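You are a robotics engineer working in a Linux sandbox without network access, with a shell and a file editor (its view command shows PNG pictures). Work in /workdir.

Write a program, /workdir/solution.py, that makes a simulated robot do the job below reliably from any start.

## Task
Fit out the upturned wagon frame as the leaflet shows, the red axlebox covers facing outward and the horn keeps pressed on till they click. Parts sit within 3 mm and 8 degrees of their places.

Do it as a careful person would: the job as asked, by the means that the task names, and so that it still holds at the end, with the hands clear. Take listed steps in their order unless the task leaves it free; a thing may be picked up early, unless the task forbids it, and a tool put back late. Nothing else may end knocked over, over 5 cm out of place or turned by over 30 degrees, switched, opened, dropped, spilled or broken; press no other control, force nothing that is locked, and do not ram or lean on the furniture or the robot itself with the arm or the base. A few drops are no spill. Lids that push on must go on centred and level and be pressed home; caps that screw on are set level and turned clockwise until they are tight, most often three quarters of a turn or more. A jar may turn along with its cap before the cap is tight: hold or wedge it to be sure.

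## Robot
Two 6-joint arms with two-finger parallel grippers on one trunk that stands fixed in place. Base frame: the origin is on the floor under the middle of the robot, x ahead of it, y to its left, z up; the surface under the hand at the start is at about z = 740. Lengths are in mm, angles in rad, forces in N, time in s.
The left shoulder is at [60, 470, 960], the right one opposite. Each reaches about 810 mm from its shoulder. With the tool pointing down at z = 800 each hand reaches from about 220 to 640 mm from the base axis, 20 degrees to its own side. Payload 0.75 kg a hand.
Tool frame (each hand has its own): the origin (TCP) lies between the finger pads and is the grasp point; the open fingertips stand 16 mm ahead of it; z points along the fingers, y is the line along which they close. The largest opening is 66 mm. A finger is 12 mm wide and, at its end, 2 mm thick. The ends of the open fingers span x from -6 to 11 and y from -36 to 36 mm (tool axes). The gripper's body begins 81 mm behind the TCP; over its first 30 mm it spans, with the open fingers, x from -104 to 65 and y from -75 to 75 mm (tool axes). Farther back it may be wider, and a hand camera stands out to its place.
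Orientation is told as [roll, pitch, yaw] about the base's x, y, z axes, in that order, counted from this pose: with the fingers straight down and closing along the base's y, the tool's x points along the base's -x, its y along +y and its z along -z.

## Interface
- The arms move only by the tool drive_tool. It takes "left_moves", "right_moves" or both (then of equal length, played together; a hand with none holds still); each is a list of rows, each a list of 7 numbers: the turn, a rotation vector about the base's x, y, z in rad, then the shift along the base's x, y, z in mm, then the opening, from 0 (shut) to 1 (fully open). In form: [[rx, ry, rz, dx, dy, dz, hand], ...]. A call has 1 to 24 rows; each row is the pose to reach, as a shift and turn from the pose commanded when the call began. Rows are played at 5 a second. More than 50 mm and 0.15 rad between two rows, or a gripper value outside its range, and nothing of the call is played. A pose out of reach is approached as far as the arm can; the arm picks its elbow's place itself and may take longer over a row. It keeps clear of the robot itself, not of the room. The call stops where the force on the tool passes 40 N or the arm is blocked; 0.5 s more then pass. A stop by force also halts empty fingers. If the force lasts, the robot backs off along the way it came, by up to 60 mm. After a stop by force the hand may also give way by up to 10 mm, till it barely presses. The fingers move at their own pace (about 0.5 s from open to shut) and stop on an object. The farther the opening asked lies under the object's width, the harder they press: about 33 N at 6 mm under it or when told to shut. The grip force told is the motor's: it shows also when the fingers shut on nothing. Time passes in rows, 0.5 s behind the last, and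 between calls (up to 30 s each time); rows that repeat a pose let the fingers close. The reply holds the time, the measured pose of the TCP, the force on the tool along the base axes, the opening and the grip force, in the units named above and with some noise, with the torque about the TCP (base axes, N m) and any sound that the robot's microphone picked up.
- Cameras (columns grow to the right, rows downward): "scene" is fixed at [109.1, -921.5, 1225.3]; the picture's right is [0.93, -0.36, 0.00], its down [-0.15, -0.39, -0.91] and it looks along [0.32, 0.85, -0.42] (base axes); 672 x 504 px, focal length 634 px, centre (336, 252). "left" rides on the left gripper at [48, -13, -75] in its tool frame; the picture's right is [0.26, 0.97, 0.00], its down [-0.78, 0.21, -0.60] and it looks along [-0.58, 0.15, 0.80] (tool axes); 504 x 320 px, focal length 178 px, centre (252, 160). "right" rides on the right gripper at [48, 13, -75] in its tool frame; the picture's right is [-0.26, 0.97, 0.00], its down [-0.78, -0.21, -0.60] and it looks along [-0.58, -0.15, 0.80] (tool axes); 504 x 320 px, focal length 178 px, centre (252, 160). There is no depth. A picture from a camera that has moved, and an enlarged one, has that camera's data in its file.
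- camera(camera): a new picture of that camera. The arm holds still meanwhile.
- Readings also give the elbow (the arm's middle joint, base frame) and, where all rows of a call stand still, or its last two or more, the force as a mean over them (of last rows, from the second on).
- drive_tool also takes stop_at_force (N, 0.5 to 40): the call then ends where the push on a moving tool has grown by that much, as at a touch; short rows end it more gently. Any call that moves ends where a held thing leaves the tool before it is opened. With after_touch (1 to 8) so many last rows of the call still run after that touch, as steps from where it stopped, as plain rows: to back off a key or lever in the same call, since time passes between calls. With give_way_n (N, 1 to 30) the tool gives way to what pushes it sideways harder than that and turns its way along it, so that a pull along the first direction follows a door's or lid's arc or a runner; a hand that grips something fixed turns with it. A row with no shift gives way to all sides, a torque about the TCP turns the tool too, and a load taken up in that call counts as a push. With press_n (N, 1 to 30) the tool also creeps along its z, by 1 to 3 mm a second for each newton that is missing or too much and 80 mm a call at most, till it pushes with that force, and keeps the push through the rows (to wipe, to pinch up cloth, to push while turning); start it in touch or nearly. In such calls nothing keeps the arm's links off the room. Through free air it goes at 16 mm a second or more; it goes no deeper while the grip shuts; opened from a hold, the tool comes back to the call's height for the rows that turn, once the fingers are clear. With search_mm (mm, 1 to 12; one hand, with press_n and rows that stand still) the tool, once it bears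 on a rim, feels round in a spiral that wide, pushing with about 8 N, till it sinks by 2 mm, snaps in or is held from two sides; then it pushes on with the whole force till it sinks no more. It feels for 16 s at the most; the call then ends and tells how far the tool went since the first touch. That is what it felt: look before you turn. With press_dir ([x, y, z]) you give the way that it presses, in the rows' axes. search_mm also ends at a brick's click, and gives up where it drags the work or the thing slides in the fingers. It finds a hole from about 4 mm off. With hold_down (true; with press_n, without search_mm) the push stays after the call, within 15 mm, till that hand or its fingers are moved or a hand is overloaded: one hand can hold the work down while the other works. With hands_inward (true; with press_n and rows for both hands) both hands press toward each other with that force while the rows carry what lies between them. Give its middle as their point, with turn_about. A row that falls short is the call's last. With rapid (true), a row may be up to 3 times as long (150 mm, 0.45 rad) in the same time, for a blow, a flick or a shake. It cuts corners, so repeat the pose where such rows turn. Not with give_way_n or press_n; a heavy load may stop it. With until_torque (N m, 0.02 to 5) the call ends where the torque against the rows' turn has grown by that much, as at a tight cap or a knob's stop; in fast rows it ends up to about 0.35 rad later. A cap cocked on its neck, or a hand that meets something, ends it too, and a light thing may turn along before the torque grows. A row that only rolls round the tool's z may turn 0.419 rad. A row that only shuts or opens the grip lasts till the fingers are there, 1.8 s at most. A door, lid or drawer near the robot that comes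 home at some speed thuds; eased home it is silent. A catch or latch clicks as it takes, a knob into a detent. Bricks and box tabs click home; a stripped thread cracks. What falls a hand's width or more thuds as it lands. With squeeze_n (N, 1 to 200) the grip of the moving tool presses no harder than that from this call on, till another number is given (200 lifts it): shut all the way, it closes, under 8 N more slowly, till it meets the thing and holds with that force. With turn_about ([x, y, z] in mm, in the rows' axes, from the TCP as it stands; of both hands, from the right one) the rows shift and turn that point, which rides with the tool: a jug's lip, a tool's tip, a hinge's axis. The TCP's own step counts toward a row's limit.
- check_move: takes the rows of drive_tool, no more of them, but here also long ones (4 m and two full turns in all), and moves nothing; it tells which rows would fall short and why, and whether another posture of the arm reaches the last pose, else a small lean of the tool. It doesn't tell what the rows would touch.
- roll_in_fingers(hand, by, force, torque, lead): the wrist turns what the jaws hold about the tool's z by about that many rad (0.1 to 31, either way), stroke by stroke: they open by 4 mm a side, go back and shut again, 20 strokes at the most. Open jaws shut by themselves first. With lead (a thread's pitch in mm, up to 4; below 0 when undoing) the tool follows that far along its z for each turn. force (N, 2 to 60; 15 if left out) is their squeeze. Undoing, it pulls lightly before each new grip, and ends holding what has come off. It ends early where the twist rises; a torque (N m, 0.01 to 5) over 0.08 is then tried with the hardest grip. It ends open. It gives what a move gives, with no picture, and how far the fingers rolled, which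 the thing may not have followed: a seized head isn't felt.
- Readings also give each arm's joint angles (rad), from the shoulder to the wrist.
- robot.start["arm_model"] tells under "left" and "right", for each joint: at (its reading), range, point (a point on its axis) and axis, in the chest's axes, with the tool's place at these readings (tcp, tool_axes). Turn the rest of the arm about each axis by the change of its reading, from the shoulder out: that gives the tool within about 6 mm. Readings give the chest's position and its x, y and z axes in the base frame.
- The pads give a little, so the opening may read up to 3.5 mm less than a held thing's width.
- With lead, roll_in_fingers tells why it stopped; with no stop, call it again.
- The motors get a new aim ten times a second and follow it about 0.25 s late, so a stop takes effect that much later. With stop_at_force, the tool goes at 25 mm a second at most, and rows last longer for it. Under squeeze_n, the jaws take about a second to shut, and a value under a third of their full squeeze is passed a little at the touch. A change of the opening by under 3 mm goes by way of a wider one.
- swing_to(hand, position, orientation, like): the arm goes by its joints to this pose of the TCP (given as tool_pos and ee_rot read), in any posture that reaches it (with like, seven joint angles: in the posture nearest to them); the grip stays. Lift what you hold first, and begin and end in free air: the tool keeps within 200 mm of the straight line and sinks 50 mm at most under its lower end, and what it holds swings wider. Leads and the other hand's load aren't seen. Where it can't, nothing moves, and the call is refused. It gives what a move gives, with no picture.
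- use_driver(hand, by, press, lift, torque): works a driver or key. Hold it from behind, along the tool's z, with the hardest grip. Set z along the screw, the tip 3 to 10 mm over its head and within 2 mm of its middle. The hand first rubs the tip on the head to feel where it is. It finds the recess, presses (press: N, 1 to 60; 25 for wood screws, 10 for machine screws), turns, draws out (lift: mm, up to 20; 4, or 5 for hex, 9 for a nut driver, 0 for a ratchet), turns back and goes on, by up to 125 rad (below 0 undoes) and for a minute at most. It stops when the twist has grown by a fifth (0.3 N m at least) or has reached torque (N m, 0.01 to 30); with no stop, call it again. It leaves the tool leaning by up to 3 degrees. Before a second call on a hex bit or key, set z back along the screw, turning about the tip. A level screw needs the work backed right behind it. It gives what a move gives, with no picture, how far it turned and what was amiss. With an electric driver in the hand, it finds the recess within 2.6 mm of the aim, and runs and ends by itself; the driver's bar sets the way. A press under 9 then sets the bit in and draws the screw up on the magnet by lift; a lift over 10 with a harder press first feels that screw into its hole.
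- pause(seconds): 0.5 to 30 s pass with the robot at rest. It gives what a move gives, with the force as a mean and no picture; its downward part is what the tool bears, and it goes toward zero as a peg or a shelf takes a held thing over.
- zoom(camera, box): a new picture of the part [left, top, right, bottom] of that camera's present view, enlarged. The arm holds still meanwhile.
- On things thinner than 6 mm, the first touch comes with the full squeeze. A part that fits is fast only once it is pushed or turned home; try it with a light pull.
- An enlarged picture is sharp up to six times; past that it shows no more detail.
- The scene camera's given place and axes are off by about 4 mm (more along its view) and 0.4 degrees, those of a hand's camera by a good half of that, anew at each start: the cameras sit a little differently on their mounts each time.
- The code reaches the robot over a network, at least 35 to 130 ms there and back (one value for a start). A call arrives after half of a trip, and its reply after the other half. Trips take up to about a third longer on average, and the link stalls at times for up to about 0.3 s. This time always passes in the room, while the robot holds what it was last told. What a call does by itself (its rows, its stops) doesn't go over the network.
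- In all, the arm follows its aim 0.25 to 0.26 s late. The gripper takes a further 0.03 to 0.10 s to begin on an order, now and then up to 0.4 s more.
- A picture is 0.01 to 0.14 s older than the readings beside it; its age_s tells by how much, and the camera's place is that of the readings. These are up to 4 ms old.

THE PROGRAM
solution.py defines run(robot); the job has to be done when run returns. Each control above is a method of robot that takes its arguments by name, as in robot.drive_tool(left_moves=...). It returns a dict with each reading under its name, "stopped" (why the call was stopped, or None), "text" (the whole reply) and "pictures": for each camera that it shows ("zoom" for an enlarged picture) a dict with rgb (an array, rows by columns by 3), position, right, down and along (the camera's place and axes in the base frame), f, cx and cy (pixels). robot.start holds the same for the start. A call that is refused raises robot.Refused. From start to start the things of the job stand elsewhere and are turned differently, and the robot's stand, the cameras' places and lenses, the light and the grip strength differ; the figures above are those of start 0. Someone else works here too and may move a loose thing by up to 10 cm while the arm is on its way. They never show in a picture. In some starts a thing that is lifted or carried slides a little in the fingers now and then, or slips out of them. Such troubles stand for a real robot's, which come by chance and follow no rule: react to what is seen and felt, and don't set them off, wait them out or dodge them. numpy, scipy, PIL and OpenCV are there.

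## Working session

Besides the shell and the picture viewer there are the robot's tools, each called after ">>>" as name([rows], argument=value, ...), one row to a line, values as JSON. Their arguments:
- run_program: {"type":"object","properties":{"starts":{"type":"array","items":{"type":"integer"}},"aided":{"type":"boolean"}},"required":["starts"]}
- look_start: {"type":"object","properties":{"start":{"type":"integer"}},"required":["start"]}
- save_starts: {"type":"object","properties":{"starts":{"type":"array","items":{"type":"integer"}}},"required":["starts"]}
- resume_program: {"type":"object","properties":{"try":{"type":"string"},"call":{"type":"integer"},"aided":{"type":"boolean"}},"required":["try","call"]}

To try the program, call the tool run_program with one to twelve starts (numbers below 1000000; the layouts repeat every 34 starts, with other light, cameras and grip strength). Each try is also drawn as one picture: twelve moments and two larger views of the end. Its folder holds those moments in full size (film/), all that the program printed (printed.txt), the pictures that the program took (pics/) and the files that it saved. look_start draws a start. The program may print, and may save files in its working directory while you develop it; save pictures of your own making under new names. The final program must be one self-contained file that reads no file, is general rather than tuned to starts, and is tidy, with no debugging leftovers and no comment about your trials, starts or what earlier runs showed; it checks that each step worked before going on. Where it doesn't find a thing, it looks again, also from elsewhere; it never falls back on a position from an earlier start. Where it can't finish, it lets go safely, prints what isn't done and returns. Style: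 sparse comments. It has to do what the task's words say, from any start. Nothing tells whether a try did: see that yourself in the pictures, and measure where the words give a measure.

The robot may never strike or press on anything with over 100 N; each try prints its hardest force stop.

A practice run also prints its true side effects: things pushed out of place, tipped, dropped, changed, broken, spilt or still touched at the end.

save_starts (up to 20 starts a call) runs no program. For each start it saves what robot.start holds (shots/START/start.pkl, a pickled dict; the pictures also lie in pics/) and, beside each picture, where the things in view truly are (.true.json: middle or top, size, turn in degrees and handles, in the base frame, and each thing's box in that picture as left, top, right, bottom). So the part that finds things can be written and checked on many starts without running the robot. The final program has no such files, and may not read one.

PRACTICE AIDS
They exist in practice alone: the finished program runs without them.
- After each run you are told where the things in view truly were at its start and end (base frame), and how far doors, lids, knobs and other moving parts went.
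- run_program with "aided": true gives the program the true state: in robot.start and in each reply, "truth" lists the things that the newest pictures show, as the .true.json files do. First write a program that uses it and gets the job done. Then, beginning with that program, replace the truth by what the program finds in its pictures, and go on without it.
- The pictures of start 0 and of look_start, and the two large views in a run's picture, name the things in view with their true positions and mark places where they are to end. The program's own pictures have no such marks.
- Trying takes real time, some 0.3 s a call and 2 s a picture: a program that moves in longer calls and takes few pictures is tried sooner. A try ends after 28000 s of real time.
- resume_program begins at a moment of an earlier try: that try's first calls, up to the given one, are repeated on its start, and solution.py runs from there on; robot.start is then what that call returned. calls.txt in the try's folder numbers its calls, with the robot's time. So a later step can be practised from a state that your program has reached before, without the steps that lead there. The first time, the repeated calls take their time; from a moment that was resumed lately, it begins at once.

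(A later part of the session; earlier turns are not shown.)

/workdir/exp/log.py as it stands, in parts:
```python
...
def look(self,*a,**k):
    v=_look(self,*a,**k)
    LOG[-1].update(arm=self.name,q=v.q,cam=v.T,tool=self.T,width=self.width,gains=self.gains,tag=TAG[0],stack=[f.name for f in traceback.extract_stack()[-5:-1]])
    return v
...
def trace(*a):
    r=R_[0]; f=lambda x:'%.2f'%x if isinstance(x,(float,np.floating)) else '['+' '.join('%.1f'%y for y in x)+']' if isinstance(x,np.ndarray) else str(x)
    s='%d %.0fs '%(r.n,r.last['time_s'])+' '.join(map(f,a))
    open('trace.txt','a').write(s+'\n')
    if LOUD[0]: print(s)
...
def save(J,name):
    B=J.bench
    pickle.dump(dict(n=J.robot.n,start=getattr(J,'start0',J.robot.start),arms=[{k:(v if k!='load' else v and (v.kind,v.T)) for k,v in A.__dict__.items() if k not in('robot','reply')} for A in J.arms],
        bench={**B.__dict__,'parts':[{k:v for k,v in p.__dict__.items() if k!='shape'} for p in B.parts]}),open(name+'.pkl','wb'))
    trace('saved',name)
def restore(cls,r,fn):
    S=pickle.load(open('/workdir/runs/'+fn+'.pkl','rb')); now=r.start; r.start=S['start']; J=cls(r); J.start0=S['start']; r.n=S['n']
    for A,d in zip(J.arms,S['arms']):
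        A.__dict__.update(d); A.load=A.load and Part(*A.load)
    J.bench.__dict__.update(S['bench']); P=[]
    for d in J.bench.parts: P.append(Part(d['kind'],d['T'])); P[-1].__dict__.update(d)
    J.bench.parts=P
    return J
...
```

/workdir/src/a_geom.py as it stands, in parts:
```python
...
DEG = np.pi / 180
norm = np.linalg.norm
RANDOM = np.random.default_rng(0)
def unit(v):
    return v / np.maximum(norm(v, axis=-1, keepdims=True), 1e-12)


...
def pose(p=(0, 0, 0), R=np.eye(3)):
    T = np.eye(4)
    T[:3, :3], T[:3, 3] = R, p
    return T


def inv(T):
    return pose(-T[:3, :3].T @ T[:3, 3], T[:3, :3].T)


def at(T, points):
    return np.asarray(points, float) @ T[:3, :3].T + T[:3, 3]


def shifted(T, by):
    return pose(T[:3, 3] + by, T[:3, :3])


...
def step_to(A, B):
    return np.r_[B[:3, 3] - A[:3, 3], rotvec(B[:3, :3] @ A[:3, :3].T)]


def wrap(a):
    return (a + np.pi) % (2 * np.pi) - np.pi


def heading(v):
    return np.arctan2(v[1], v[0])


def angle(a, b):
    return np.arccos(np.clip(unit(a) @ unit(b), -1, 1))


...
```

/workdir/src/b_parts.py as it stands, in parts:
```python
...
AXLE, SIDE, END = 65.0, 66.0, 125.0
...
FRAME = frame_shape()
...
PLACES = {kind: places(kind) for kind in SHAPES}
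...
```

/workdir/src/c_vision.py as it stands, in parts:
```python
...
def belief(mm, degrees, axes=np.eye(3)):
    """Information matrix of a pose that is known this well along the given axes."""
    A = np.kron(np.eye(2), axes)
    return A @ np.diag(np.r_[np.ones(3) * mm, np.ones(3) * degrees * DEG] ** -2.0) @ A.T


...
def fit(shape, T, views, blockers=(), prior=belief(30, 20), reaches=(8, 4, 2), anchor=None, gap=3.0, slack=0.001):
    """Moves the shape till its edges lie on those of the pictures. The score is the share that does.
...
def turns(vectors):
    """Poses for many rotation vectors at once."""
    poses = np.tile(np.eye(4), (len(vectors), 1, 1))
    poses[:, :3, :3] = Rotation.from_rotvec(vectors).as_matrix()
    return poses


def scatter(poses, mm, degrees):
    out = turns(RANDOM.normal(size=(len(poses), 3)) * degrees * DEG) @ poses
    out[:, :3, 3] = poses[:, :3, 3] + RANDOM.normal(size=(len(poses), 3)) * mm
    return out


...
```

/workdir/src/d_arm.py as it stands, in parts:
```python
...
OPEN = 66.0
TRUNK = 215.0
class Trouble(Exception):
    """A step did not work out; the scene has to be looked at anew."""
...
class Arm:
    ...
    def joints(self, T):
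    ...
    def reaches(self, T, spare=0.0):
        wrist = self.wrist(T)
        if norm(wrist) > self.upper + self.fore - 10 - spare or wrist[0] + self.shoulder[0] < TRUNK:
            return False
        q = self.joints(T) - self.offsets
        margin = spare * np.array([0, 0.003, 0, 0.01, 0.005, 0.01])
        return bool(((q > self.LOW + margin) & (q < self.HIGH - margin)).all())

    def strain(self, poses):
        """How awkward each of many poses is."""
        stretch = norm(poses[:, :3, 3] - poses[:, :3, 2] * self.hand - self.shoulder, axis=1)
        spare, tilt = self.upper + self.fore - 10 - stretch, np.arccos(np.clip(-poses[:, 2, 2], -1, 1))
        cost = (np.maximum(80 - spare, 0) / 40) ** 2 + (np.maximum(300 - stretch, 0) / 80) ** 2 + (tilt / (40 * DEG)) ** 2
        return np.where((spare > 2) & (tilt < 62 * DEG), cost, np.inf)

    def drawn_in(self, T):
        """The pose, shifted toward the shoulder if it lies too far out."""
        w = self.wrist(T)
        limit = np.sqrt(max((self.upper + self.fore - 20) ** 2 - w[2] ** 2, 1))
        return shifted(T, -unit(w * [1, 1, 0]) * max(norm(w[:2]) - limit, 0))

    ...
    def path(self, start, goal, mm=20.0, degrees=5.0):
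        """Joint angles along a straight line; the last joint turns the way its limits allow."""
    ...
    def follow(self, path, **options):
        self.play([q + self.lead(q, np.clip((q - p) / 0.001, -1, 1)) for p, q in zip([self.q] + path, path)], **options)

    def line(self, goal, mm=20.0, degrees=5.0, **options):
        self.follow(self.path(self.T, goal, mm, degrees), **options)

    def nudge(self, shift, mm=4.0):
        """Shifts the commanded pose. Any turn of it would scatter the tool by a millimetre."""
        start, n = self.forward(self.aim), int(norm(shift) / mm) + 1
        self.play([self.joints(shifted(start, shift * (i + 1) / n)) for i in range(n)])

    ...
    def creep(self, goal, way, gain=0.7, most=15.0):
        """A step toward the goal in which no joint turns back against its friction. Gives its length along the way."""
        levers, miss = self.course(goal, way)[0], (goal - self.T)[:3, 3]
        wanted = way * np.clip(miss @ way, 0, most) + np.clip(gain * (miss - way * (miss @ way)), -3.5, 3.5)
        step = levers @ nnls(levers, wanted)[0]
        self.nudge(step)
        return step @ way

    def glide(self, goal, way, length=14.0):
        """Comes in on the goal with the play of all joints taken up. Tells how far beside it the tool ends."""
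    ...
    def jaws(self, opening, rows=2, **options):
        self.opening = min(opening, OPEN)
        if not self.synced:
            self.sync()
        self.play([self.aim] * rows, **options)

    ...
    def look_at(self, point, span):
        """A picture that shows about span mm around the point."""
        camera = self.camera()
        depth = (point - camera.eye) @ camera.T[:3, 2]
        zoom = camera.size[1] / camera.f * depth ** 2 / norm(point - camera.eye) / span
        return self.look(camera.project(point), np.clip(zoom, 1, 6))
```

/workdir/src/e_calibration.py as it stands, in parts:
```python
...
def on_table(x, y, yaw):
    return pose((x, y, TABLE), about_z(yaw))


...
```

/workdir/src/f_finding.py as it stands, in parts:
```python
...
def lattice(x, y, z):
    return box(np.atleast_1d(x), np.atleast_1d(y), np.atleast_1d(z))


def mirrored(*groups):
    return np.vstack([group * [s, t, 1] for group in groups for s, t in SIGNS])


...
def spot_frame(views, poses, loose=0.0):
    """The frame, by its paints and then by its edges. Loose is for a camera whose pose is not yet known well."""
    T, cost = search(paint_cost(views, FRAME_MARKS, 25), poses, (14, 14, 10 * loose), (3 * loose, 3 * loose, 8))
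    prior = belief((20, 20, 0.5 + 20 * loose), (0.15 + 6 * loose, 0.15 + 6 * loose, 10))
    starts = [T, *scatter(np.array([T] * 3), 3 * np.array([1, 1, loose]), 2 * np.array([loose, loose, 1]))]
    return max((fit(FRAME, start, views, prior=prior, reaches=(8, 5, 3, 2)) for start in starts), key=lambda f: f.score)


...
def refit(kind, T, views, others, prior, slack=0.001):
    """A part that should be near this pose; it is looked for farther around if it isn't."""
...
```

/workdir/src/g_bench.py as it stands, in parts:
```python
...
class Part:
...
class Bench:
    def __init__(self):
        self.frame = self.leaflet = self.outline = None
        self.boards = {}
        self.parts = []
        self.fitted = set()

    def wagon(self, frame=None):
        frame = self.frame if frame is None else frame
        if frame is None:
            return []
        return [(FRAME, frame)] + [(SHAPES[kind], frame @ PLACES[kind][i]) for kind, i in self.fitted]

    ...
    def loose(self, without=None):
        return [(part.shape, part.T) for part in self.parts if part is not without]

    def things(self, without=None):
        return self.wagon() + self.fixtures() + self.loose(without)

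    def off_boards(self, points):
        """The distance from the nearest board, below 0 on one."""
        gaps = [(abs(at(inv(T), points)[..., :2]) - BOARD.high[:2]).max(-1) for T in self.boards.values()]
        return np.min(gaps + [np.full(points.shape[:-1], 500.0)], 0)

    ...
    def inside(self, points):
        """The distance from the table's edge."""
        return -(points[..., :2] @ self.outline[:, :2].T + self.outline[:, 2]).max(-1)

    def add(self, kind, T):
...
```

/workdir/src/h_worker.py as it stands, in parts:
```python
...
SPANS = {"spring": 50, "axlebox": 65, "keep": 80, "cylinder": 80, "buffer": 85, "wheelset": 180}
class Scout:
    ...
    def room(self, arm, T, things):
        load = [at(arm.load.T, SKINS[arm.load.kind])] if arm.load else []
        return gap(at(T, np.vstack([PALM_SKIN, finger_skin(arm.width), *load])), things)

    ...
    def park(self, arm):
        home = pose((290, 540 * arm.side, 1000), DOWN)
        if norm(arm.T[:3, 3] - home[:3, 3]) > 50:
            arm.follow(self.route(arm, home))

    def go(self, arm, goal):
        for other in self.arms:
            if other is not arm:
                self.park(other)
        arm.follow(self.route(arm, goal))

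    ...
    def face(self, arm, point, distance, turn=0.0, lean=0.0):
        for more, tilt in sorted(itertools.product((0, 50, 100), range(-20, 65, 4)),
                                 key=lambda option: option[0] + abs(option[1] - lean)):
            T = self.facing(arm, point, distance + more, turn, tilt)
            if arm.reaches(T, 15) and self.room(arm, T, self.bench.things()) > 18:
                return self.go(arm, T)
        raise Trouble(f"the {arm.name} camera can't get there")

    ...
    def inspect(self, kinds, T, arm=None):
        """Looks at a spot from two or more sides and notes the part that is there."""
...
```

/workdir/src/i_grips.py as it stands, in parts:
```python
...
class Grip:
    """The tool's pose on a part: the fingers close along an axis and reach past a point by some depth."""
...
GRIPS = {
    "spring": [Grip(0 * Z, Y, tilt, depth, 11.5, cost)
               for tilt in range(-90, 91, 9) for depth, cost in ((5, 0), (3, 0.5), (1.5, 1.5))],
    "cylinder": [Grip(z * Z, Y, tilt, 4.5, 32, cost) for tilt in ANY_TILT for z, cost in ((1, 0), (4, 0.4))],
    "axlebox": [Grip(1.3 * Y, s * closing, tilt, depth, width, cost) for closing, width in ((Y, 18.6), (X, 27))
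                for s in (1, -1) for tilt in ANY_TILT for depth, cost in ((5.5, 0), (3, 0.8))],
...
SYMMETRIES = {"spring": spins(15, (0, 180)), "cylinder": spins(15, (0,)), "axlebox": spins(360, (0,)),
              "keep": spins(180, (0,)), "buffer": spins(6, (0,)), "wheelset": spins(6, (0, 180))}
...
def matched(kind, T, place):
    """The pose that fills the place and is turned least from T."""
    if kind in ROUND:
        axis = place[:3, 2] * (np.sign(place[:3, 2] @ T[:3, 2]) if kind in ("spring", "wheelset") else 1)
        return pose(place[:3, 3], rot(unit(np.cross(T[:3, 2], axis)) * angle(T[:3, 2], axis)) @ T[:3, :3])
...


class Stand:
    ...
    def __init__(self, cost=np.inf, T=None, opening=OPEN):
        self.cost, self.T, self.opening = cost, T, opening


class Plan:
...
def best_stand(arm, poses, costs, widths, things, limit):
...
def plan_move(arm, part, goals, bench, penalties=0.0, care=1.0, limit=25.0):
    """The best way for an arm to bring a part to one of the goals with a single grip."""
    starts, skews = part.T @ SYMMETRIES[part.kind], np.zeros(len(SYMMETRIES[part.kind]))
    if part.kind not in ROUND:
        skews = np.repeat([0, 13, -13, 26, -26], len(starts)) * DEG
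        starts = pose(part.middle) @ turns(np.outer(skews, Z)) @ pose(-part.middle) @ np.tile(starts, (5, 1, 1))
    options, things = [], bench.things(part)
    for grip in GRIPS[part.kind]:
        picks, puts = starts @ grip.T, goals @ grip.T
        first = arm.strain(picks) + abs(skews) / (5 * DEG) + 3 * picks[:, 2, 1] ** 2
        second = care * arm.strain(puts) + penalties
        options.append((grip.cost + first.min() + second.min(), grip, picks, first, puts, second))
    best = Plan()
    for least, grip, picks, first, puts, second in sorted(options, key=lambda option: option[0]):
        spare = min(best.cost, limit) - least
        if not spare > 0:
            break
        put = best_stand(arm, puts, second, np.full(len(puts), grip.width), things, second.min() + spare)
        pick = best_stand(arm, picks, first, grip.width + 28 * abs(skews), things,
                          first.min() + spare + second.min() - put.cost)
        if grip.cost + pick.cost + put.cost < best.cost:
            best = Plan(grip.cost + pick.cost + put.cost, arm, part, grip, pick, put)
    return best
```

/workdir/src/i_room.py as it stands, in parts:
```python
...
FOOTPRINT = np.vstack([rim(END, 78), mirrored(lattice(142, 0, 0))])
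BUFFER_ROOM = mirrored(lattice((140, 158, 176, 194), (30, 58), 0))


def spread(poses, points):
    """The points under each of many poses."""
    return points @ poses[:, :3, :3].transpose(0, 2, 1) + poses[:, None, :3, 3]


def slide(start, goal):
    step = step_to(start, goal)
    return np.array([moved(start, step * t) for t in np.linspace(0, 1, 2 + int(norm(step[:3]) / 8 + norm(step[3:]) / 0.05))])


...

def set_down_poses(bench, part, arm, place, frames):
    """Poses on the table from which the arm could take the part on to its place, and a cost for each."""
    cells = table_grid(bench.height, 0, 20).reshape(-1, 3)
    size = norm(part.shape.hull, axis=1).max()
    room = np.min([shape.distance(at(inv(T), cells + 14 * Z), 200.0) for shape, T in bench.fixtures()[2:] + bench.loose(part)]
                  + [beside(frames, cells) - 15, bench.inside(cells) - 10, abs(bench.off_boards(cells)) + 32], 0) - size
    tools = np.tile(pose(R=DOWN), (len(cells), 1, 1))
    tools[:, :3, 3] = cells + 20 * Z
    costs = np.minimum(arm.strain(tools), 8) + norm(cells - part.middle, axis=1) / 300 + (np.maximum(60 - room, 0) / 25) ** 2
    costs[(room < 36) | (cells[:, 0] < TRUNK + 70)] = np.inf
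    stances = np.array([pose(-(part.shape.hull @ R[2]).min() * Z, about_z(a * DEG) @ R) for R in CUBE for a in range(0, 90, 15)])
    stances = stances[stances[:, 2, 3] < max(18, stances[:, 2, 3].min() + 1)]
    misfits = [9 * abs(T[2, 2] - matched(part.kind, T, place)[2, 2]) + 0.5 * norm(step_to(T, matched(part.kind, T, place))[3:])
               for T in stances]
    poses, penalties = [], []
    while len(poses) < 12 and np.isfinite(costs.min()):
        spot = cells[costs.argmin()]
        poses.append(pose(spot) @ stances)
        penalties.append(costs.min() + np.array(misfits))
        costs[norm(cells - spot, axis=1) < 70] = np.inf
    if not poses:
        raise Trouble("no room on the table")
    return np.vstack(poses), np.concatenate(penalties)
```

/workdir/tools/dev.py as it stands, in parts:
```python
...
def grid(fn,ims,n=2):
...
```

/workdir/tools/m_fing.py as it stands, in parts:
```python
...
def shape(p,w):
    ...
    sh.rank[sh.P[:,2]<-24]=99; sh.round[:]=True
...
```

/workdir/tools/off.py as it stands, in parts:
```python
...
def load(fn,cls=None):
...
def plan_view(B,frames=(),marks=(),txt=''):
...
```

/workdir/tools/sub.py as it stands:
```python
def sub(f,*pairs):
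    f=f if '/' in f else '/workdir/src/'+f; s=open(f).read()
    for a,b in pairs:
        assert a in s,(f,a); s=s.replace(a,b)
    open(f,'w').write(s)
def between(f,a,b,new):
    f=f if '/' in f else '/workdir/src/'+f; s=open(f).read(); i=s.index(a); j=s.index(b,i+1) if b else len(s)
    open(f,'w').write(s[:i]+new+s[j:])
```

```bash
cd /workdir
python - <<'EOF'
import sys; sys.path.insert(0,'tools')
from sub import *
between('i_room.py','def slide(','def set_down_poses','''def towed(frames, ends, shifts):
    """Where the frames get to when one headstock is drawn along a line and the other end trails."""
    axes = frames[:, :3, 0] * ends[:, None]
    askew = wrap(heading(axes.T) - heading(shifts.T))
    out = turns(np.outer(2 * np.arctan(np.tan(askew / 2) * np.exp(-norm(shifts, axis=1) / TRAIL)) - askew, Z)) @ frames
    out[:, :3, 3] = frames[:, :3, 3] + shifts + HEADSTOCK * (axes - out[:, :3, 0] * ends[:, None])
    return out


def tow_path(frame, end, shift):
    shares = np.linspace(0, 1, 2 + int(norm(shift) / 7))
    return towed(np.array([frame] * len(shares)), np.full(len(shares), end), np.outer(shares, shift))


def beside(frames, points):
    """How far each point lies from the room that the wagon takes up in each pose."""
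    local = abs(spread(np.linalg.inv(frames), points)[..., :2])
    return np.minimum(*(norm(np.maximum(local - half, 0), axis=2) for half in ((END, 78), (165, 58))))


def in_the_way(bench, path):
    rooms = [beside(path, at(part.T, part.shape.bounds)).min(1) for part in bench.parts]
    return [part for part, room in zip(bench.parts, rooms) if room.min() < min(18, room[0]) or room[-1] < 30]


def effort(frames, arm, tools):
    """How awkward the best of some poses of the tool on the frame is, for each of many poses of the frame."""
    tools = tools[tools[:, 2, 2] < -0.55]
    tools = tools[np.unique(np.round(6 * tools[:, :2, 2]), axis=0, return_index=True)[1]]
    return np.min([arm.strain(frames @ tool) for tool in tools], 0)


def plan_tow(bench, arms, jobs, count=15000):
    """One or two tows that make the jobs (arm, kind, weight) easier: for each the end to hold and the frame's path."""
    def free(frames, points):
        W = spread(frames, points)
        sheet = at(inv(bench.leaflet), W)
        return np.min([bench.off_boards(W), np.maximum(-sheet[..., 0], abs(sheet[..., 1]) - 212) - 25,
                       bench.inside(W) + 40, W[..., 0] - TRUNK + 40], 0).min(1)

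    def cost(frames):
        W = spread(frames, np.vstack([FOOTPRINT, BUFFER_ROOM]))
        total = (np.maximum(70 + at(inv(bench.leaflet), W)[..., 0].max(1), 0) / 25) ** 2
        total += (np.maximum(25 - bench.inside(W).min(1), 0) / 18) ** 2
        for arm, kind, weight in jobs:
            for place in PLACES[kind]:
                tools = np.vstack([place @ SYMMETRIES[kind] @ grip.T for grip in GRIPS[kind] if grip.cost < 0.5])
                total += weight * np.minimum(effort(frames, arm, tools), 15)
        return total + (beside(frames, np.array([part.middle for part in bench.parts])) < 45).sum(1)

    now, buffers = bench.frame[None], [kind for kind, _ in bench.fitted].count("buffer")
    body = np.vstack([FOOTPRINT, BUFFER_ROOM[abs(BUFFER_ROOM[:, 0]) < (160 if buffers else 0)]])
    needed = body if buffers == 4 else np.vstack([FOOTPRINT, BUFFER_ROOM])
    ends, shifts = RANDOM.choice((1, -1), (2, count)), RANDOM.normal(size=(2, count, 3)) * [100, 100, 0]
    shifts[1, :count // 3] = 0
    stops = [np.repeat(now, count, 0)]
    for leg in (0, 1):
        stops.append(towed(stops[-1], ends[leg], shifts[leg]))
    fits = free(stops[2], needed) > 12
    ends, shifts, stops = ends[:, fits], shifts[:, fits], np.array(stops)[:, fits]
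    costs = cost(stops[2]) + norm(shifts, axis=2).sum(0) / 200
    for leg, end in itertools.product((0, 1), (1, -1)):
        own = (ends[leg] == end) & shifts[leg].any(1)
        strains = [[effort(frames[own], arm, TOW_GRIPS[end]) for frames in stops[leg:leg + 2]] for arm in arms]
        costs[own] += 1.5 + 0.3 * np.max(strains, 1).min(0)
    present = cost(now)[0] + 20 * (free(now, needed)[0] < 2 and buffers < 4)
    for i in np.argsort(costs)[:min((costs < present).sum(), 400)]:
        tows = [(ends[leg, i], tow_path(stops[leg, i], ends[leg, i], shifts[leg, i])) for leg in (0, 1) if shifts[leg, i].any()]
        if all(free(path, body).min() > min(free(now, body)[0] - 1, 8) for _, path in tows):
            return tows
    return []


''')
sub('i_room.py',('beside(frames, cells) - 15','beside(frames, cells).min(0) - 15'),
('''BUFFER_ROOM = mirrored(lattice((140, 158, 176, 194), (30, 58), 0))
''','''BUFFER_ROOM = mirrored(lattice((140, 158, 176, 194), (30, 58), 0))
HEADSTOCK, TRAIL = 119.0, 270.0
TOW_GRIPS = {end: np.array([Grip(np.array([end * HEADSTOCK, y, 26]), s * X, tilt, 10, 12).T
                            for y in (18, -18) for s in (1, -1) for tilt in range(-45, 46, 9)]) for end in (1, -1)}
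'''))
EOF
cat > tools/b1.py <<'EOF'
exec(open('/workdir/tools/off.py').read())
ims=[]
for fn in sys.argv[1:]:
    J=load(fn); B=J.bench; L,R=J.arms; F0=B.frame; Fs=[]; M=[]
    for jobs in ([(L,'buffer',1),(R,'keep',.3),(L,'wheelset',.1)],[(R,'keep',2),(L,'wheelset',1)]):
        print(fn,[effort(B.frame[None],a,np.vstack([p@SYMMETRIES[k]@g.T for g in GRIPS[k] if g.cost<.5]))[0].round(1).item() for a,k,w in jobs for p in PLACES[k]])
        while 1:
            t=time.time(); tows=plan_tow(B,J.arms,jobs); dt=time.time()-t
            if not tows: break
            G=tows[0][1][-1]; M+=[p.middle for p in in_the_way(B,np.vstack([p for _,p in tows]))]
            print('  %.1fs'%dt,len(tows),tows[0][0],B.frame[:2,3],'%.0f'%(heading(B.frame[:,0])/DEG),'->',G[:2,3],'%.0f'%(heading(G[:,0])/DEG),[effort(G[None],a,np.vstack([p@SYMMETRIES[k]@g.T for g in GRIPS[k] if g.cost<.5]))[0].round(1).item() for a,k,w in jobs for p in PLACES[k]])
            Fs.append(G); B.frame=G
        B.fitted={('buffer',i) for i in range(4)}
    B.frame=F0; ims.append(plan_view(B,Fs,M,fn))
grid('a.png',ims,2)
EOF
OMP_NUM_THREADS=1 python tools/b1.py 023_start9/S 019_start0/S 019_start15/S
```

```text
023_start9/S [0.0, 0.2, inf, inf, 0.2, 2.9, 0.0, 0.7, 0.4, 2.8]
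  0.7s 2 -1 [447.61 -64.61] 95 -> [418.62  22.94] 84 [0.0, 0.0, 2.5, 5.3, 1.3, 3.3, 0.1, 0.5, 0.0, 0.6]
  0.4s 1 1 [418.62  22.94] 84 -> [490.11 -25.08] 54 [0.4, 1.6, 1.2, 4.2, 1.4, 2.0, 0.1, 0.2, 3.5, 4.7]
023_start9/S [1.4, 2.0, 0.1, 0.2, 3.5, 4.7]
  0.4s 1 1 [490.11 -25.08] 54 -> [426.48 -26.13] 75 [0.5, 1.5, 0.0, 0.2, 0.2, 1.4]
019_start0/S [inf, inf, 0.1, 0.0, 4.6, 0.2, inf, 1.7, 1.7, 0.2]
  0.7s 2 1 [491.33  11.7 ] -84 -> [398.61   1.64] -116 [2.4, 0.6, 0.2, 0.0, 0.1, 0.0, 1.3, 1.1, 0.6, 0.1]
019_start0/S [0.1, 0.0, 1.3, 1.1, 0.6, 0.1]
  0.4s 1 -1 [398.61   1.64] -116 -> [355.17 -32.37] -106 [0.0, 0.0, 0.6, 0.2, 0.7, 0.1]
019_start15/S [2.0, 4.0, 0.0, 0.0, inf, inf, inf, 3.1, 0.3, 0.0]
  0.5s 2 -1 [472.45 121.76] -3 -> [436.45  -0.3 ] 36 [0.3, 1.3, 0.2, 1.0, 1.9, 1.3, 0.2, 0.0, 1.1, 0.9]
  0.4s 1 1 [436.45  -0.3 ] 36 -> [438.62  58.28] 51 [0.0, 0.4, 0.1, 0.7, 2.8, 2.4, 0.4, 0.3, 0.2, 0.2]
019_start15/S [2.8, 2.4, 0.4, 0.3, 0.2, 0.2]
  0.4s 1 -1 [438.62  58.28] 51 -> [437.45  16.66] 60 [1.4, 1.9, 0.1, 0.2, 0.2, 0.7]
```

```bash
cd /workdir; cat > src/j_handler.py <<'EOF'
# ---------------------------------------------------------------- handling parts

ENTRY = {"spring": 9, "cylinder": 9, "axlebox": 28, "wheelset": 19, "keep": 7, "buffer": 15.5}
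HOVER = {"spring": 50, "cylinder": 25, "axlebox": 44, "wheelset": 36, "keep": 23, "buffer": 33}
PUSH = {"spring": 4, "cylinder": 5, "axlebox": 6, "wheelset": 5, "keep": 10, "buffer": 11}


def way_in(kind, place):
    return -place[:3, 2] if kind == "buffer" else -Z


class Handler(Scout):
    """Picks parts up, fits them and sets them down."""

    def reach_for(self, arm, goal, way):
        for _ in range(3):
            if arm.glide(shifted(goal, -14 * way), way, 10) < 1.5:
                break
        for left in (7, 2.5, 0.2):
            arm.creep(shifted(goal, -left * way), way)

    def pick(self, plan):
        arm, part, bench = plan.arm, plan.part, self.bench
        away = unit(Z - plan.pick.T[:3, 1] * plan.pick.T[2, 1])
        self.go(arm, shifted(plan.pick.T, 32 * away + part.bias * Z), OPEN)
        view = arm.look_at(part.middle, SPANS[part.kind])
        found = refit(part.kind, shifted(part.T, part.bias * Z), [view], bench.wagon() + bench.loose(part), belief((2, 2, 0.5), 1))
        trace("before pick", part.kind, found.score, step_to(part.T, found.T)[:3], part.bias)
        bench.parts.remove(part)
        bench.hints.append((part.kind, part.T))
        if found.score < 0.45 or norm(found.T[:3, 3] - part.middle) > 6:
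            raise Trouble(f"the {part.kind} has been moved")
        arm.jaws(plan.pick.opening)
        goal = shifted(plan.pick.T, found.T[:3, 3] - part.middle)
        self.reach_for(arm, goal, -away)
        trace("at pick", step_to(goal, arm.T)[:3], step_to(goal, arm.T)[3:] / DEG)
        off = (goal - arm.T)[:3, 3] @ arm.T[:3, :3] * [1, 0, 1]
        arm.jaws(0, 3)
        trace("width", arm.width, plan.grip.width, arm.reply[arm.name + "_gripper_force"])
        if not -5 < arm.width - plan.grip.width < 4:
            raise Trouble(f"the fingers missed the {part.kind}")
        arm.load = Part(part.kind, shifted(inv(plan.grip.T), off))
        bench.hints.pop()
        self.lift(arm)
        self.check_load(arm)

    def lift(self, arm, height=40):
        """Raises the hand; a buffer that sticks in its hole is drawn out first."""
        if arm.load and arm.load.kind == "buffer":
            for place in self.bench.frame @ PLACES["buffer"]:
                x, y, out = at(inv(place) @ arm.T, arm.load.middle)
                if np.hypot(x, y) < 8 and -5 < out < 22:
                    arm.line(shifted(arm.T, (28 - out) * place[:3, 2]), 4)
        goal = shifted(arm.T, height * Z)
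        arm.line(goal if arm.reaches(goal) else arm.drawn_in(goal), 10)

    def let_go(self, arm, opening):
        arm.jaws(opening)
        arm.load = None
        self.lift(arm, 45)

    def check_load(self, arm, view=None):
        """Measures how the part sits in the fingers."""
        load = arm.load
        view = view or arm.look_at(at(arm.T, load.middle), SPANS[load.kind])
        T = arm.T @ load.T
        found = refit(load.kind, T, [view], self.bench.wagon(), belief((1.5, 0.4, 1), (1.5, 4, 1.5), arm.T[:3, :3]))
        step = step_to(load.T, inv(arm.T) @ found.T)
        trace("in hand", found.score, step[:3], step[3:] / DEG)
        if found.score < 0.35:
            raise Trouble(f"the {load.kind} is not seen in the fingers")
        load.T = inv(arm.T) @ found.T

    def check_frame(self, arm, views):
        """The frame as this arm sees it now."""
        bench = self.bench
        blockers = [(*thing, 0.5) for thing in bench.wagon()[1:] + bench.loose()]
        blockers += [(arm.load.shape, arm.T @ arm.load.T, 1.5)] if arm.load else []
        prior = belief((4, 4, 1.5), (0.3, 0.3, 2))
        found = fit(FRAME, bench.frame, views[:1], blockers, prior, (8, 5, 3), gap=5)
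        found = fit(FRAME, found.T, views, blockers, prior, (4, 2), anchor=bench.frame, gap=5)
        step = step_to(bench.frame, found.T)
        trace("frame", found.score, step[:3], step[3:] / DEG)
        if found.score < 0.5:
            raise Trouble("the frame has been moved")
        bench.frame = on_table(*found.T[:2, 3], heading(found.T[:, 0]))
        return found.T

    def find_frame(self, arm):
        """Looks for the frame from above, near where it was and then farther around."""
        bench = self.bench
        for distance, turn, mm in ((260, 0, 15), (360, 40, 70), (400, -30, 150)):
            self.face(arm, bench.frame[:3, 3] + 30 * Z, distance, turn * arm.side, 15)
            found = spot_frame([arm.look()], scatter(np.array([bench.frame] * 40 * mm), (mm, mm, 0), (0, 0, 4 + mm / 5)))
            trace("find frame", found.score, found.count, step_to(bench.frame, found.T)[:3], step_to(bench.frame, found.T)[3:] / DEG)
            if found.score > 0.55 and found.count > 300:
                bench.frame = on_table(*found.T[:2, 3], heading(found.T[:, 0] * (found.T[:, 0] @ bench.frame[:, 0])))
                return
        raise Trouble("the wagon frame is not to be seen")

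    def aim(self, arm, place, planned):
        """The tool's pose that puts its load in the place, from new pictures."""
        load = arm.load
        between = (at(arm.T, load.middle) + at(self.bench.frame, place[:3, 3])) / 2
        views = [arm.look(), arm.look_at(between, SPANS[load.kind] + 15)]
        frame = self.check_frame(arm, views)
        self.check_load(arm, views[1])
        return matched(load.kind, planned @ load.T, frame @ place) @ inv(load.T)

    def line_up(self, arm, place, planned, way):
        """Brings the load to the mouth of its place. Gives the tool's final pose."""
        kind = arm.load.kind
        goal, mouth = self.aim(arm, place, planned), ENTRY[kind] + 2
        for attempt in range(5):
            for _ in range(3):
                if arm.glide(shifted(goal, -mouth * way), way, HOVER[kind] - mouth) < 0.9 + 0.15 * attempt:
                    break
            goal = self.aim(arm, place, arm.T)
            miss = step_to(arm.T @ arm.load.T, goal @ arm.load.T)
            trace("lined up", miss[:3] @ self.bench.frame[:3, :3], miss[3:] @ self.bench.frame[:3, :3] / DEG)
            if norm(np.cross(miss[:3], way)) < 1.1 + 0.15 * attempt and norm(miss[3:]) < (2.5 + 0.5 * attempt) * DEG:
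                return goal
        raise Trouble(f"the {kind} can't be lined up")

    def press(self, arm, goal, way, push, at_end=2.5):
        """Creeps on past the goal, or till the tool trails its aim by push mm. Tells whether something clicked."""
        start = left = (goal - arm.T)[:3, 3] @ way
        sent, lag, click = 0, 0, False
        while not click and left > 1 - at_end and lag < (push if left > 1.2 else at_end):
            sent += max(arm.creep(shifted(goal, (at_end + 1) * way), way, 0.4, 3), 0.5)
            left = (goal - arm.T)[:3, 3] @ way
            lag, click = sent - start + left, "snap" in arm.reply.get("heard", "")
            trace("press", (arm.T - goal)[:3, 3] @ self.bench.frame[:3, :3], lag, -arm.force @ way, arm.reply.get("heard", ""))
        if lag > 3:
            arm.nudge((1 - lag) * way)
        return click

    def insert(self, arm, place, stand):
        kind, goal = arm.load.kind, stand.T
        way = way_in(kind, self.bench.frame @ place)
        self.go(arm, shifted(goal, -HOVER[kind] * way + 10 * (1 + way[2]) * Z))
        for _ in range(4):
            goal = self.line_up(arm, place, goal, way)
            if self.press(arm, goal, way, PUSH[kind], PUSH[kind] if kind == "keep" else 2.5):
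                break
            left = (self.aim(arm, place, arm.T) - arm.T)[:3] @ arm.load.T[:, 3]
            trace("seated", left @ self.bench.frame[:3, :3])
            if left @ way < 2:
                break
            arm.line(shifted(arm.T, (left @ way - ENTRY[kind] - 10) * way), 4)
        else:
            raise Trouble(f"the {kind} doesn't go in")
        self.let_go(arm, stand.opening)

    def set_down(self, arm, stand):
        load = arm.load
        self.go(arm, shifted(stand.T, 30 * Z))
        self.check_load(arm)
        goal = matched(load.kind, stand.T @ load.T, stand.place) @ inv(load.T)
        arm.glide(shifted(goal, 6 * Z), -Z, 20)
        self.press(arm, goal, -Z, 3, 3)
        self.bench.hints.append((load.kind, arm.T @ load.T))
        self.let_go(arm, stand.opening)

    def tow(self, end, path):
        """Draws the frame along by a headstock."""
        bench, grips = self.bench, TOW_GRIPS[end]
        options = []
        for arm in self.arms:
            costs = np.max([arm.strain(frame @ grips) for frame in path], 0)
            rolls = np.array([[arm.joints(frame @ grip)[5] for frame in path[[0, -1]]] for grip in grips])
            costs[(abs(rolls).max(1) > 2.7) | (np.ptp(rolls, axis=1) > 2.5)] = np.inf
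            options.append((best_stand(arm, path[0] @ grips, costs, np.full(len(grips), 14), bench.things(), 25), arm))
        stand, arm = min(options, key=lambda option: option[0].cost)
        if stand.T is None:
            raise Trouble("the frame can't be gripped")
        grip = inv(path[0]) @ stand.T
        self.go(arm, shifted(stand.T, 42 * Z), stand.opening)
        frame = self.check_frame(arm, [arm.look()])
        arm.glide(shifted(frame @ grip, 20 * Z), -Z, 16)
        for left in (10, 3, 0):
            arm.creep(shifted(frame @ grip, left * Z), -Z)
        arm.jaws(0, 3)
        if not 9 < arm.width < 16:
            raise Trouble("the fingers missed the frame")
        tools = [shifted(T @ grip, (frame @ grip - stand.T)[:3, 3] + 3 * Z) for T in path[1:]]
        arm.follow([arm.joints(T) - arm.offsets for T in tools])
        for _ in range(2):
            trace("towed", (tools[-1] - arm.T)[:3, 3], arm.force, arm.width)
            arm.nudge(np.clip((tools[-1] - arm.T)[:3, 3] * [1, 1, 0], -12, 12))
        trace("towed", (tools[-1] - arm.T)[:3, 3], arm.force, arm.width)
        arm.follow([arm.q])
        bench.frame = path[-1]
        self.let_go(arm, stand.opening)
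        self.find_frame(arm)
EOF
cat > src/k_fitter.py <<'EOF'
# ---------------------------------------------------------------- the job

ORDER = ("buffer", "cylinder", "spring", "axlebox", "wheelset", "keep")


class Fitter(Handler):
    """Works through the leaflet, one step at a time."""

    def __init__(self, robot):
        super().__init__(robot)
        self.berth, self.tows = None, 0

    def owner(self, kind):
        return self.arms[kind not in ("buffer", "wheelset")]

    def undone(self):
        return [(kind, i) for kind in ORDER for i in range(len(PLACES[kind])) if (kind, i) not in self.bench.fitted]

    def verify(self, arm, kind, index):
        """Notes whether the part is seen to sit in its place."""
        bench, place = self.bench, PLACES[kind][index]
        bench.fitted.add((kind, index))
        views = [arm.look(), arm.look_at(at(bench.frame, place[:3, 3]), SPANS[kind] + 5)]
        frame = self.check_frame(arm, views)
        bench.fitted.remove((kind, index))
        goal = frame @ place
        found = refit(kind, goal, views[1:], bench.wagon(frame), belief(0.6 + 2 * abs(way_in(kind, place)), 3, frame[:3, :3]))
        miss = step_to(found.T, matched(kind, found.T, goal))
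        trace("verify", kind, index, found.score, miss[:3] @ frame[:3, :3], miss[3:] / DEG)
        if found.score > 0.5 and norm(miss[:3]) < 2.3 and norm(miss[3:]) < 7 * DEG:
            bench.fitted.add((kind, index))
        else:
            bench.hints.append((kind, found.T))

    def plan_aside(self, part, place, frames):
        """A move that stands the part upright where its arm can take it well."""
        goals, penalties = set_down_poses(self.bench, part, self.owner(part.kind), place, frames)
        return min((plan_move(arm, part, goals, self.bench, penalties, limit=40) for arm in self.arms), key=lambda plan: plan.cost)

    def arrange(self):
        """Takes a step toward having the frame where the arms reach all of it. Tells whether one was needed."""
        bench, (left, right) = self.bench, self.arms
        stage = self.undone()[0][0] == "buffer"
        if self.berth and self.berth[0] == stage and abs(spread(np.array([self.berth[1] - bench.frame]), FOOTPRINT)).max() < 15:
            return False
        wheelsets = any(kind == "wheelset" for kind, _ in self.undone())
        jobs = [(left, "buffer", 1), (right, "keep", 0.3)] if stage else [(right, "keep", 2), (left, "wheelset", wheelsets)]
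        tows = plan_tow(bench, self.arms, jobs) if self.tows < 12 else []
        if not tows:
            self.berth = stage, bench.frame
            return False
        whole = np.vstack([path for _, path in tows])
        for part in in_the_way(bench, whole):
            plan = self.plan_aside(part, whole[-1] @ PLACES[part.kind][0], whole)
            trace("aside", part.kind, part.middle, plan.cost)
            if plan.arm:
                self.pick(plan)
                self.set_down(plan.arm, plan.put)
                self.follow_hints()
        self.tows += 1
        trace("tow", len(tows), tows[0][0], tows[0][1][-1][:3, 3], heading(tows[0][1][-1][:, 0]) / DEG)
        self.tow(*tows[0])
        return True

    def fit_next(self):
        bench, kind = self.bench, self.undone()[0][0]
        index = max((i for other, i in self.undone() if other == kind),
                    key=lambda i: norm(at(bench.frame, PLACES[kind][i][:3, 3]) - self.owner(kind).shoulder))
        place, parts = bench.frame @ PLACES[kind][index], [part for part in bench.parts if part.kind == kind]
        plan = min((plan_move(arm, part, place @ SYMMETRIES[kind], bench, care=1.5) for part in parts for arm in self.arms),
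                   key=lambda plan: plan.cost)
        trace("plan", kind, index, plan.cost, plan.arm and plan.arm.name, plan.arm and plan.part.middle,
              plan.arm and np.array([angle(stand.T[:3, 2], -Z) / DEG for stand in (plan.pick, plan.put)]))
        if plan.cost > 4 + 1.5 * effort(bench.frame[None], self.owner(kind), usual_tools(kind, PLACES[kind][index]))[0]:
            aside = min((self.plan_aside(part, place, bench.frame[None]) for part in parts), key=lambda plan: plan.cost)
            trace("regrasp", aside.cost, aside.arm and aside.part.middle, aside.arm and aside.put.T[:3, 3])
            if aside.arm and (self.regrips < 2 or not plan.arm):
                self.regrips += 1
                self.pick(aside)
                return self.set_down(aside.arm, aside.put)
        if not plan.arm:
            raise Trouble(f"no way to bring a {kind} to its place")
        self.regrips = 0
        self.pick(plan)
        self.insert(plan.arm, PLACES[kind][index], plan.put)
        plan.arm.jaws(OPEN)
        self.verify(plan.arm, kind, index)

    def follow_hints(self):
        while self.bench.hints:
            kind, T = self.bench.hints.pop()
            self.inspect((kind,), T)

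    def step(self):
        self.follow_hints()
        if not self.arrange():
            self.fit_next()
EOF
python - <<'EOF'
import sys; sys.path.insert(0,'tools')
from sub import *
sub('k_fitter.py',("self.berth, self.tows = None, 0","self.berth, self.tows, self.regrips = None, 0, 0"))
sub('g_bench.py',("        self.fitted = set()\n","        self.fitted = set()\n        self.hints = []  # kinds and last poses of parts that have to be looked at again\n"))
sub('h_worker.py',("""    def go(self, arm, goal):
        for other in self.arms:
            if other is not arm:
                self.park(other)
""","""    def go(self, arm, goal, opening=None):
        for other in self.arms:
            if other is not arm:
                self.park(other)
        if opening and opening != arm.opening:
            arm.jaws(opening)
"""))
sub('i_room.py',("""                tools = np.vstack([place @ SYMMETRIES[kind] @ grip.T for grip in GRIPS[kind] if grip.cost < 0.5])
                total += weight * np.minimum(effort(frames, arm, tools), 15)""","""                total += weight * np.minimum(effort(frames, arm, usual_tools(kind, place)), 15)"""),
("def effort(",'''def usual_tools(kind, place):
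    return np.vstack([place @ SYMMETRIES[kind] @ grip.T for grip in GRIPS[kind] if grip.cost < 0.5])


def effort('''))
sub('i_grips.py',("        self.cost, self.T, self.opening = cost, T, opening\n","        self.cost, self.T, self.opening = cost, T, opening\n        self.place = None\n"),
("            best = Plan(grip.cost + pick.cost + put.cost, arm, part, grip, pick, put)\n","            best = Plan(grip.cost + pick.cost + put.cost, arm, part, grip, pick, put)\n            put.place = put.T @ inv(grip.T)\n"))
EOF
cat > exp/e17.py <<'EOF'
def main(r):
    J=restore(Fitter,r,'023_start9/S'); B=J.bench
    k=0
    while J.undone():
        J.step(); k+=1; save(J,'S%d'%k)
EOF
python build.py exp/log.py exp/e17.py
```

```text
(no output)
```

>>> resume_program(try="023_start9", call=190, aided=true)

```text
start 9: the program crashed; ended at 693 s after 407 calls; force stops 0; side effects: wg spring3 is still touched; picture: runs/028_start9/film.png
truly, at the start (base frame, mm): wagon frame middle [454.0, -66.0, 774.0], turned -85.0 degrees; axle spring middle [523.0, -253.0, 749.0], turned -1.0 degrees; axlebox middle [370.0, -495.0, 750.0], turned 1.0 degrees; buffer middle [403.0, 329.0, 762.0], turned 0.0 degrees; axle spring middle [572.0, -371.0, 759.0], turned 169.0 degrees; axlebox middle [613.0, -238.0, 750.0], turned -114.0 degrees; buffer middle [404.0, 234.0, 762.0], turned 0.0 degrees; axle spring middle [459.0, -334.0, 759.0], turned 148.0 degrees; axlebox middle [743.0, -314.0, 750.0], turned 136.0 degrees; buffer middle [461.0, 344.0, 762.0], turned -180.0 degrees; axle spring middle [385.0, -359.0, 759.0], turned -126.0 degrees; axlebox middle [674.0, -227.0, 750.0], turned 74.0 degrees; buffer middle [462.0, 249.0, 762.0], turned -180.0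 degrees; wheelset middle [588.0, 338.0, 781.0], turned -90.0 degrees; wheelset middle [588.0, 238.0, 781.0], turned -90.0 degrees; brake cylinder middle [624.0, -453.0, 771.0], turned 103.0 degrees
truly, at the end (base frame, mm): wagon frame middle [422.0, -70.0, 774.0], turned -91.0 degrees; axle spring middle [523.0, -253.0, 749.0], turned -1.0 degrees; axlebox middle [370.0, -495.0, 750.0], turned 1.0 degrees; buffer middle [467.0, 65.0, 759.0], turned 173.0 degrees; axle spring middle [572.0, -371.0, 759.0], turned 169.0 degrees; axlebox middle [613.0, -238.0, 750.0], turned -114.0 degrees; buffer middle [464.0, -206.0, 759.0], turned -160.0 degrees; axle spring middle [459.0, -334.0, 759.0], turned 148.0 degrees; axlebox middle [743.0, -314.0, 750.0], turned 136.0 degrees; buffer middle [376.0, -205.0, 759.0], turned 6.0 degrees; axle spring middle [385.0, -359.0, 799.0], turned -126.0 degrees; axlebox middle [674.0, -227.0, 750.0], turned 74.0 degrees; buffer middle [379.0, 65.0, 759.0], turned -21.0 degrees; wheelset middle [588.0, 338.0, 781.0], turned -90.0 degrees; wheelset middle [588.0, 238.0, 781.0], turned -90.0 degrees; brake cylinder middle [422.0, -71.0, 767.0], turned 176.0 degrees
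cpu 15
Traceback (most recent call last):
  File "solution.py", line 1997, in run
    try: main(R_[0])
         ~~~~^^^^^^^
  File "solution.py", line 2029, in main
    J.step(); k+=1; save(J,'S%d'%k)
    ~~~~~~^^
  File "solution.py", line 1959, in step
    self.fit_next()
    ~~~~~~~~~~~~~^^
  File "solution.py", line 1946, in fit_next
    self.pick(plan)
    ~~~~~~~~~^^^^^^
  File "solution.py", line 1710, in pick
    self.check_load(arm)
    ~~~~~~~~~~~~~~~^^^^^
  File "solution.py", line 1736, in check_load
    raise Trouble(f"the {load.kind} is not seen in the fingers")
<run_path>.Trouble: the spring is not seen in the fingers
```

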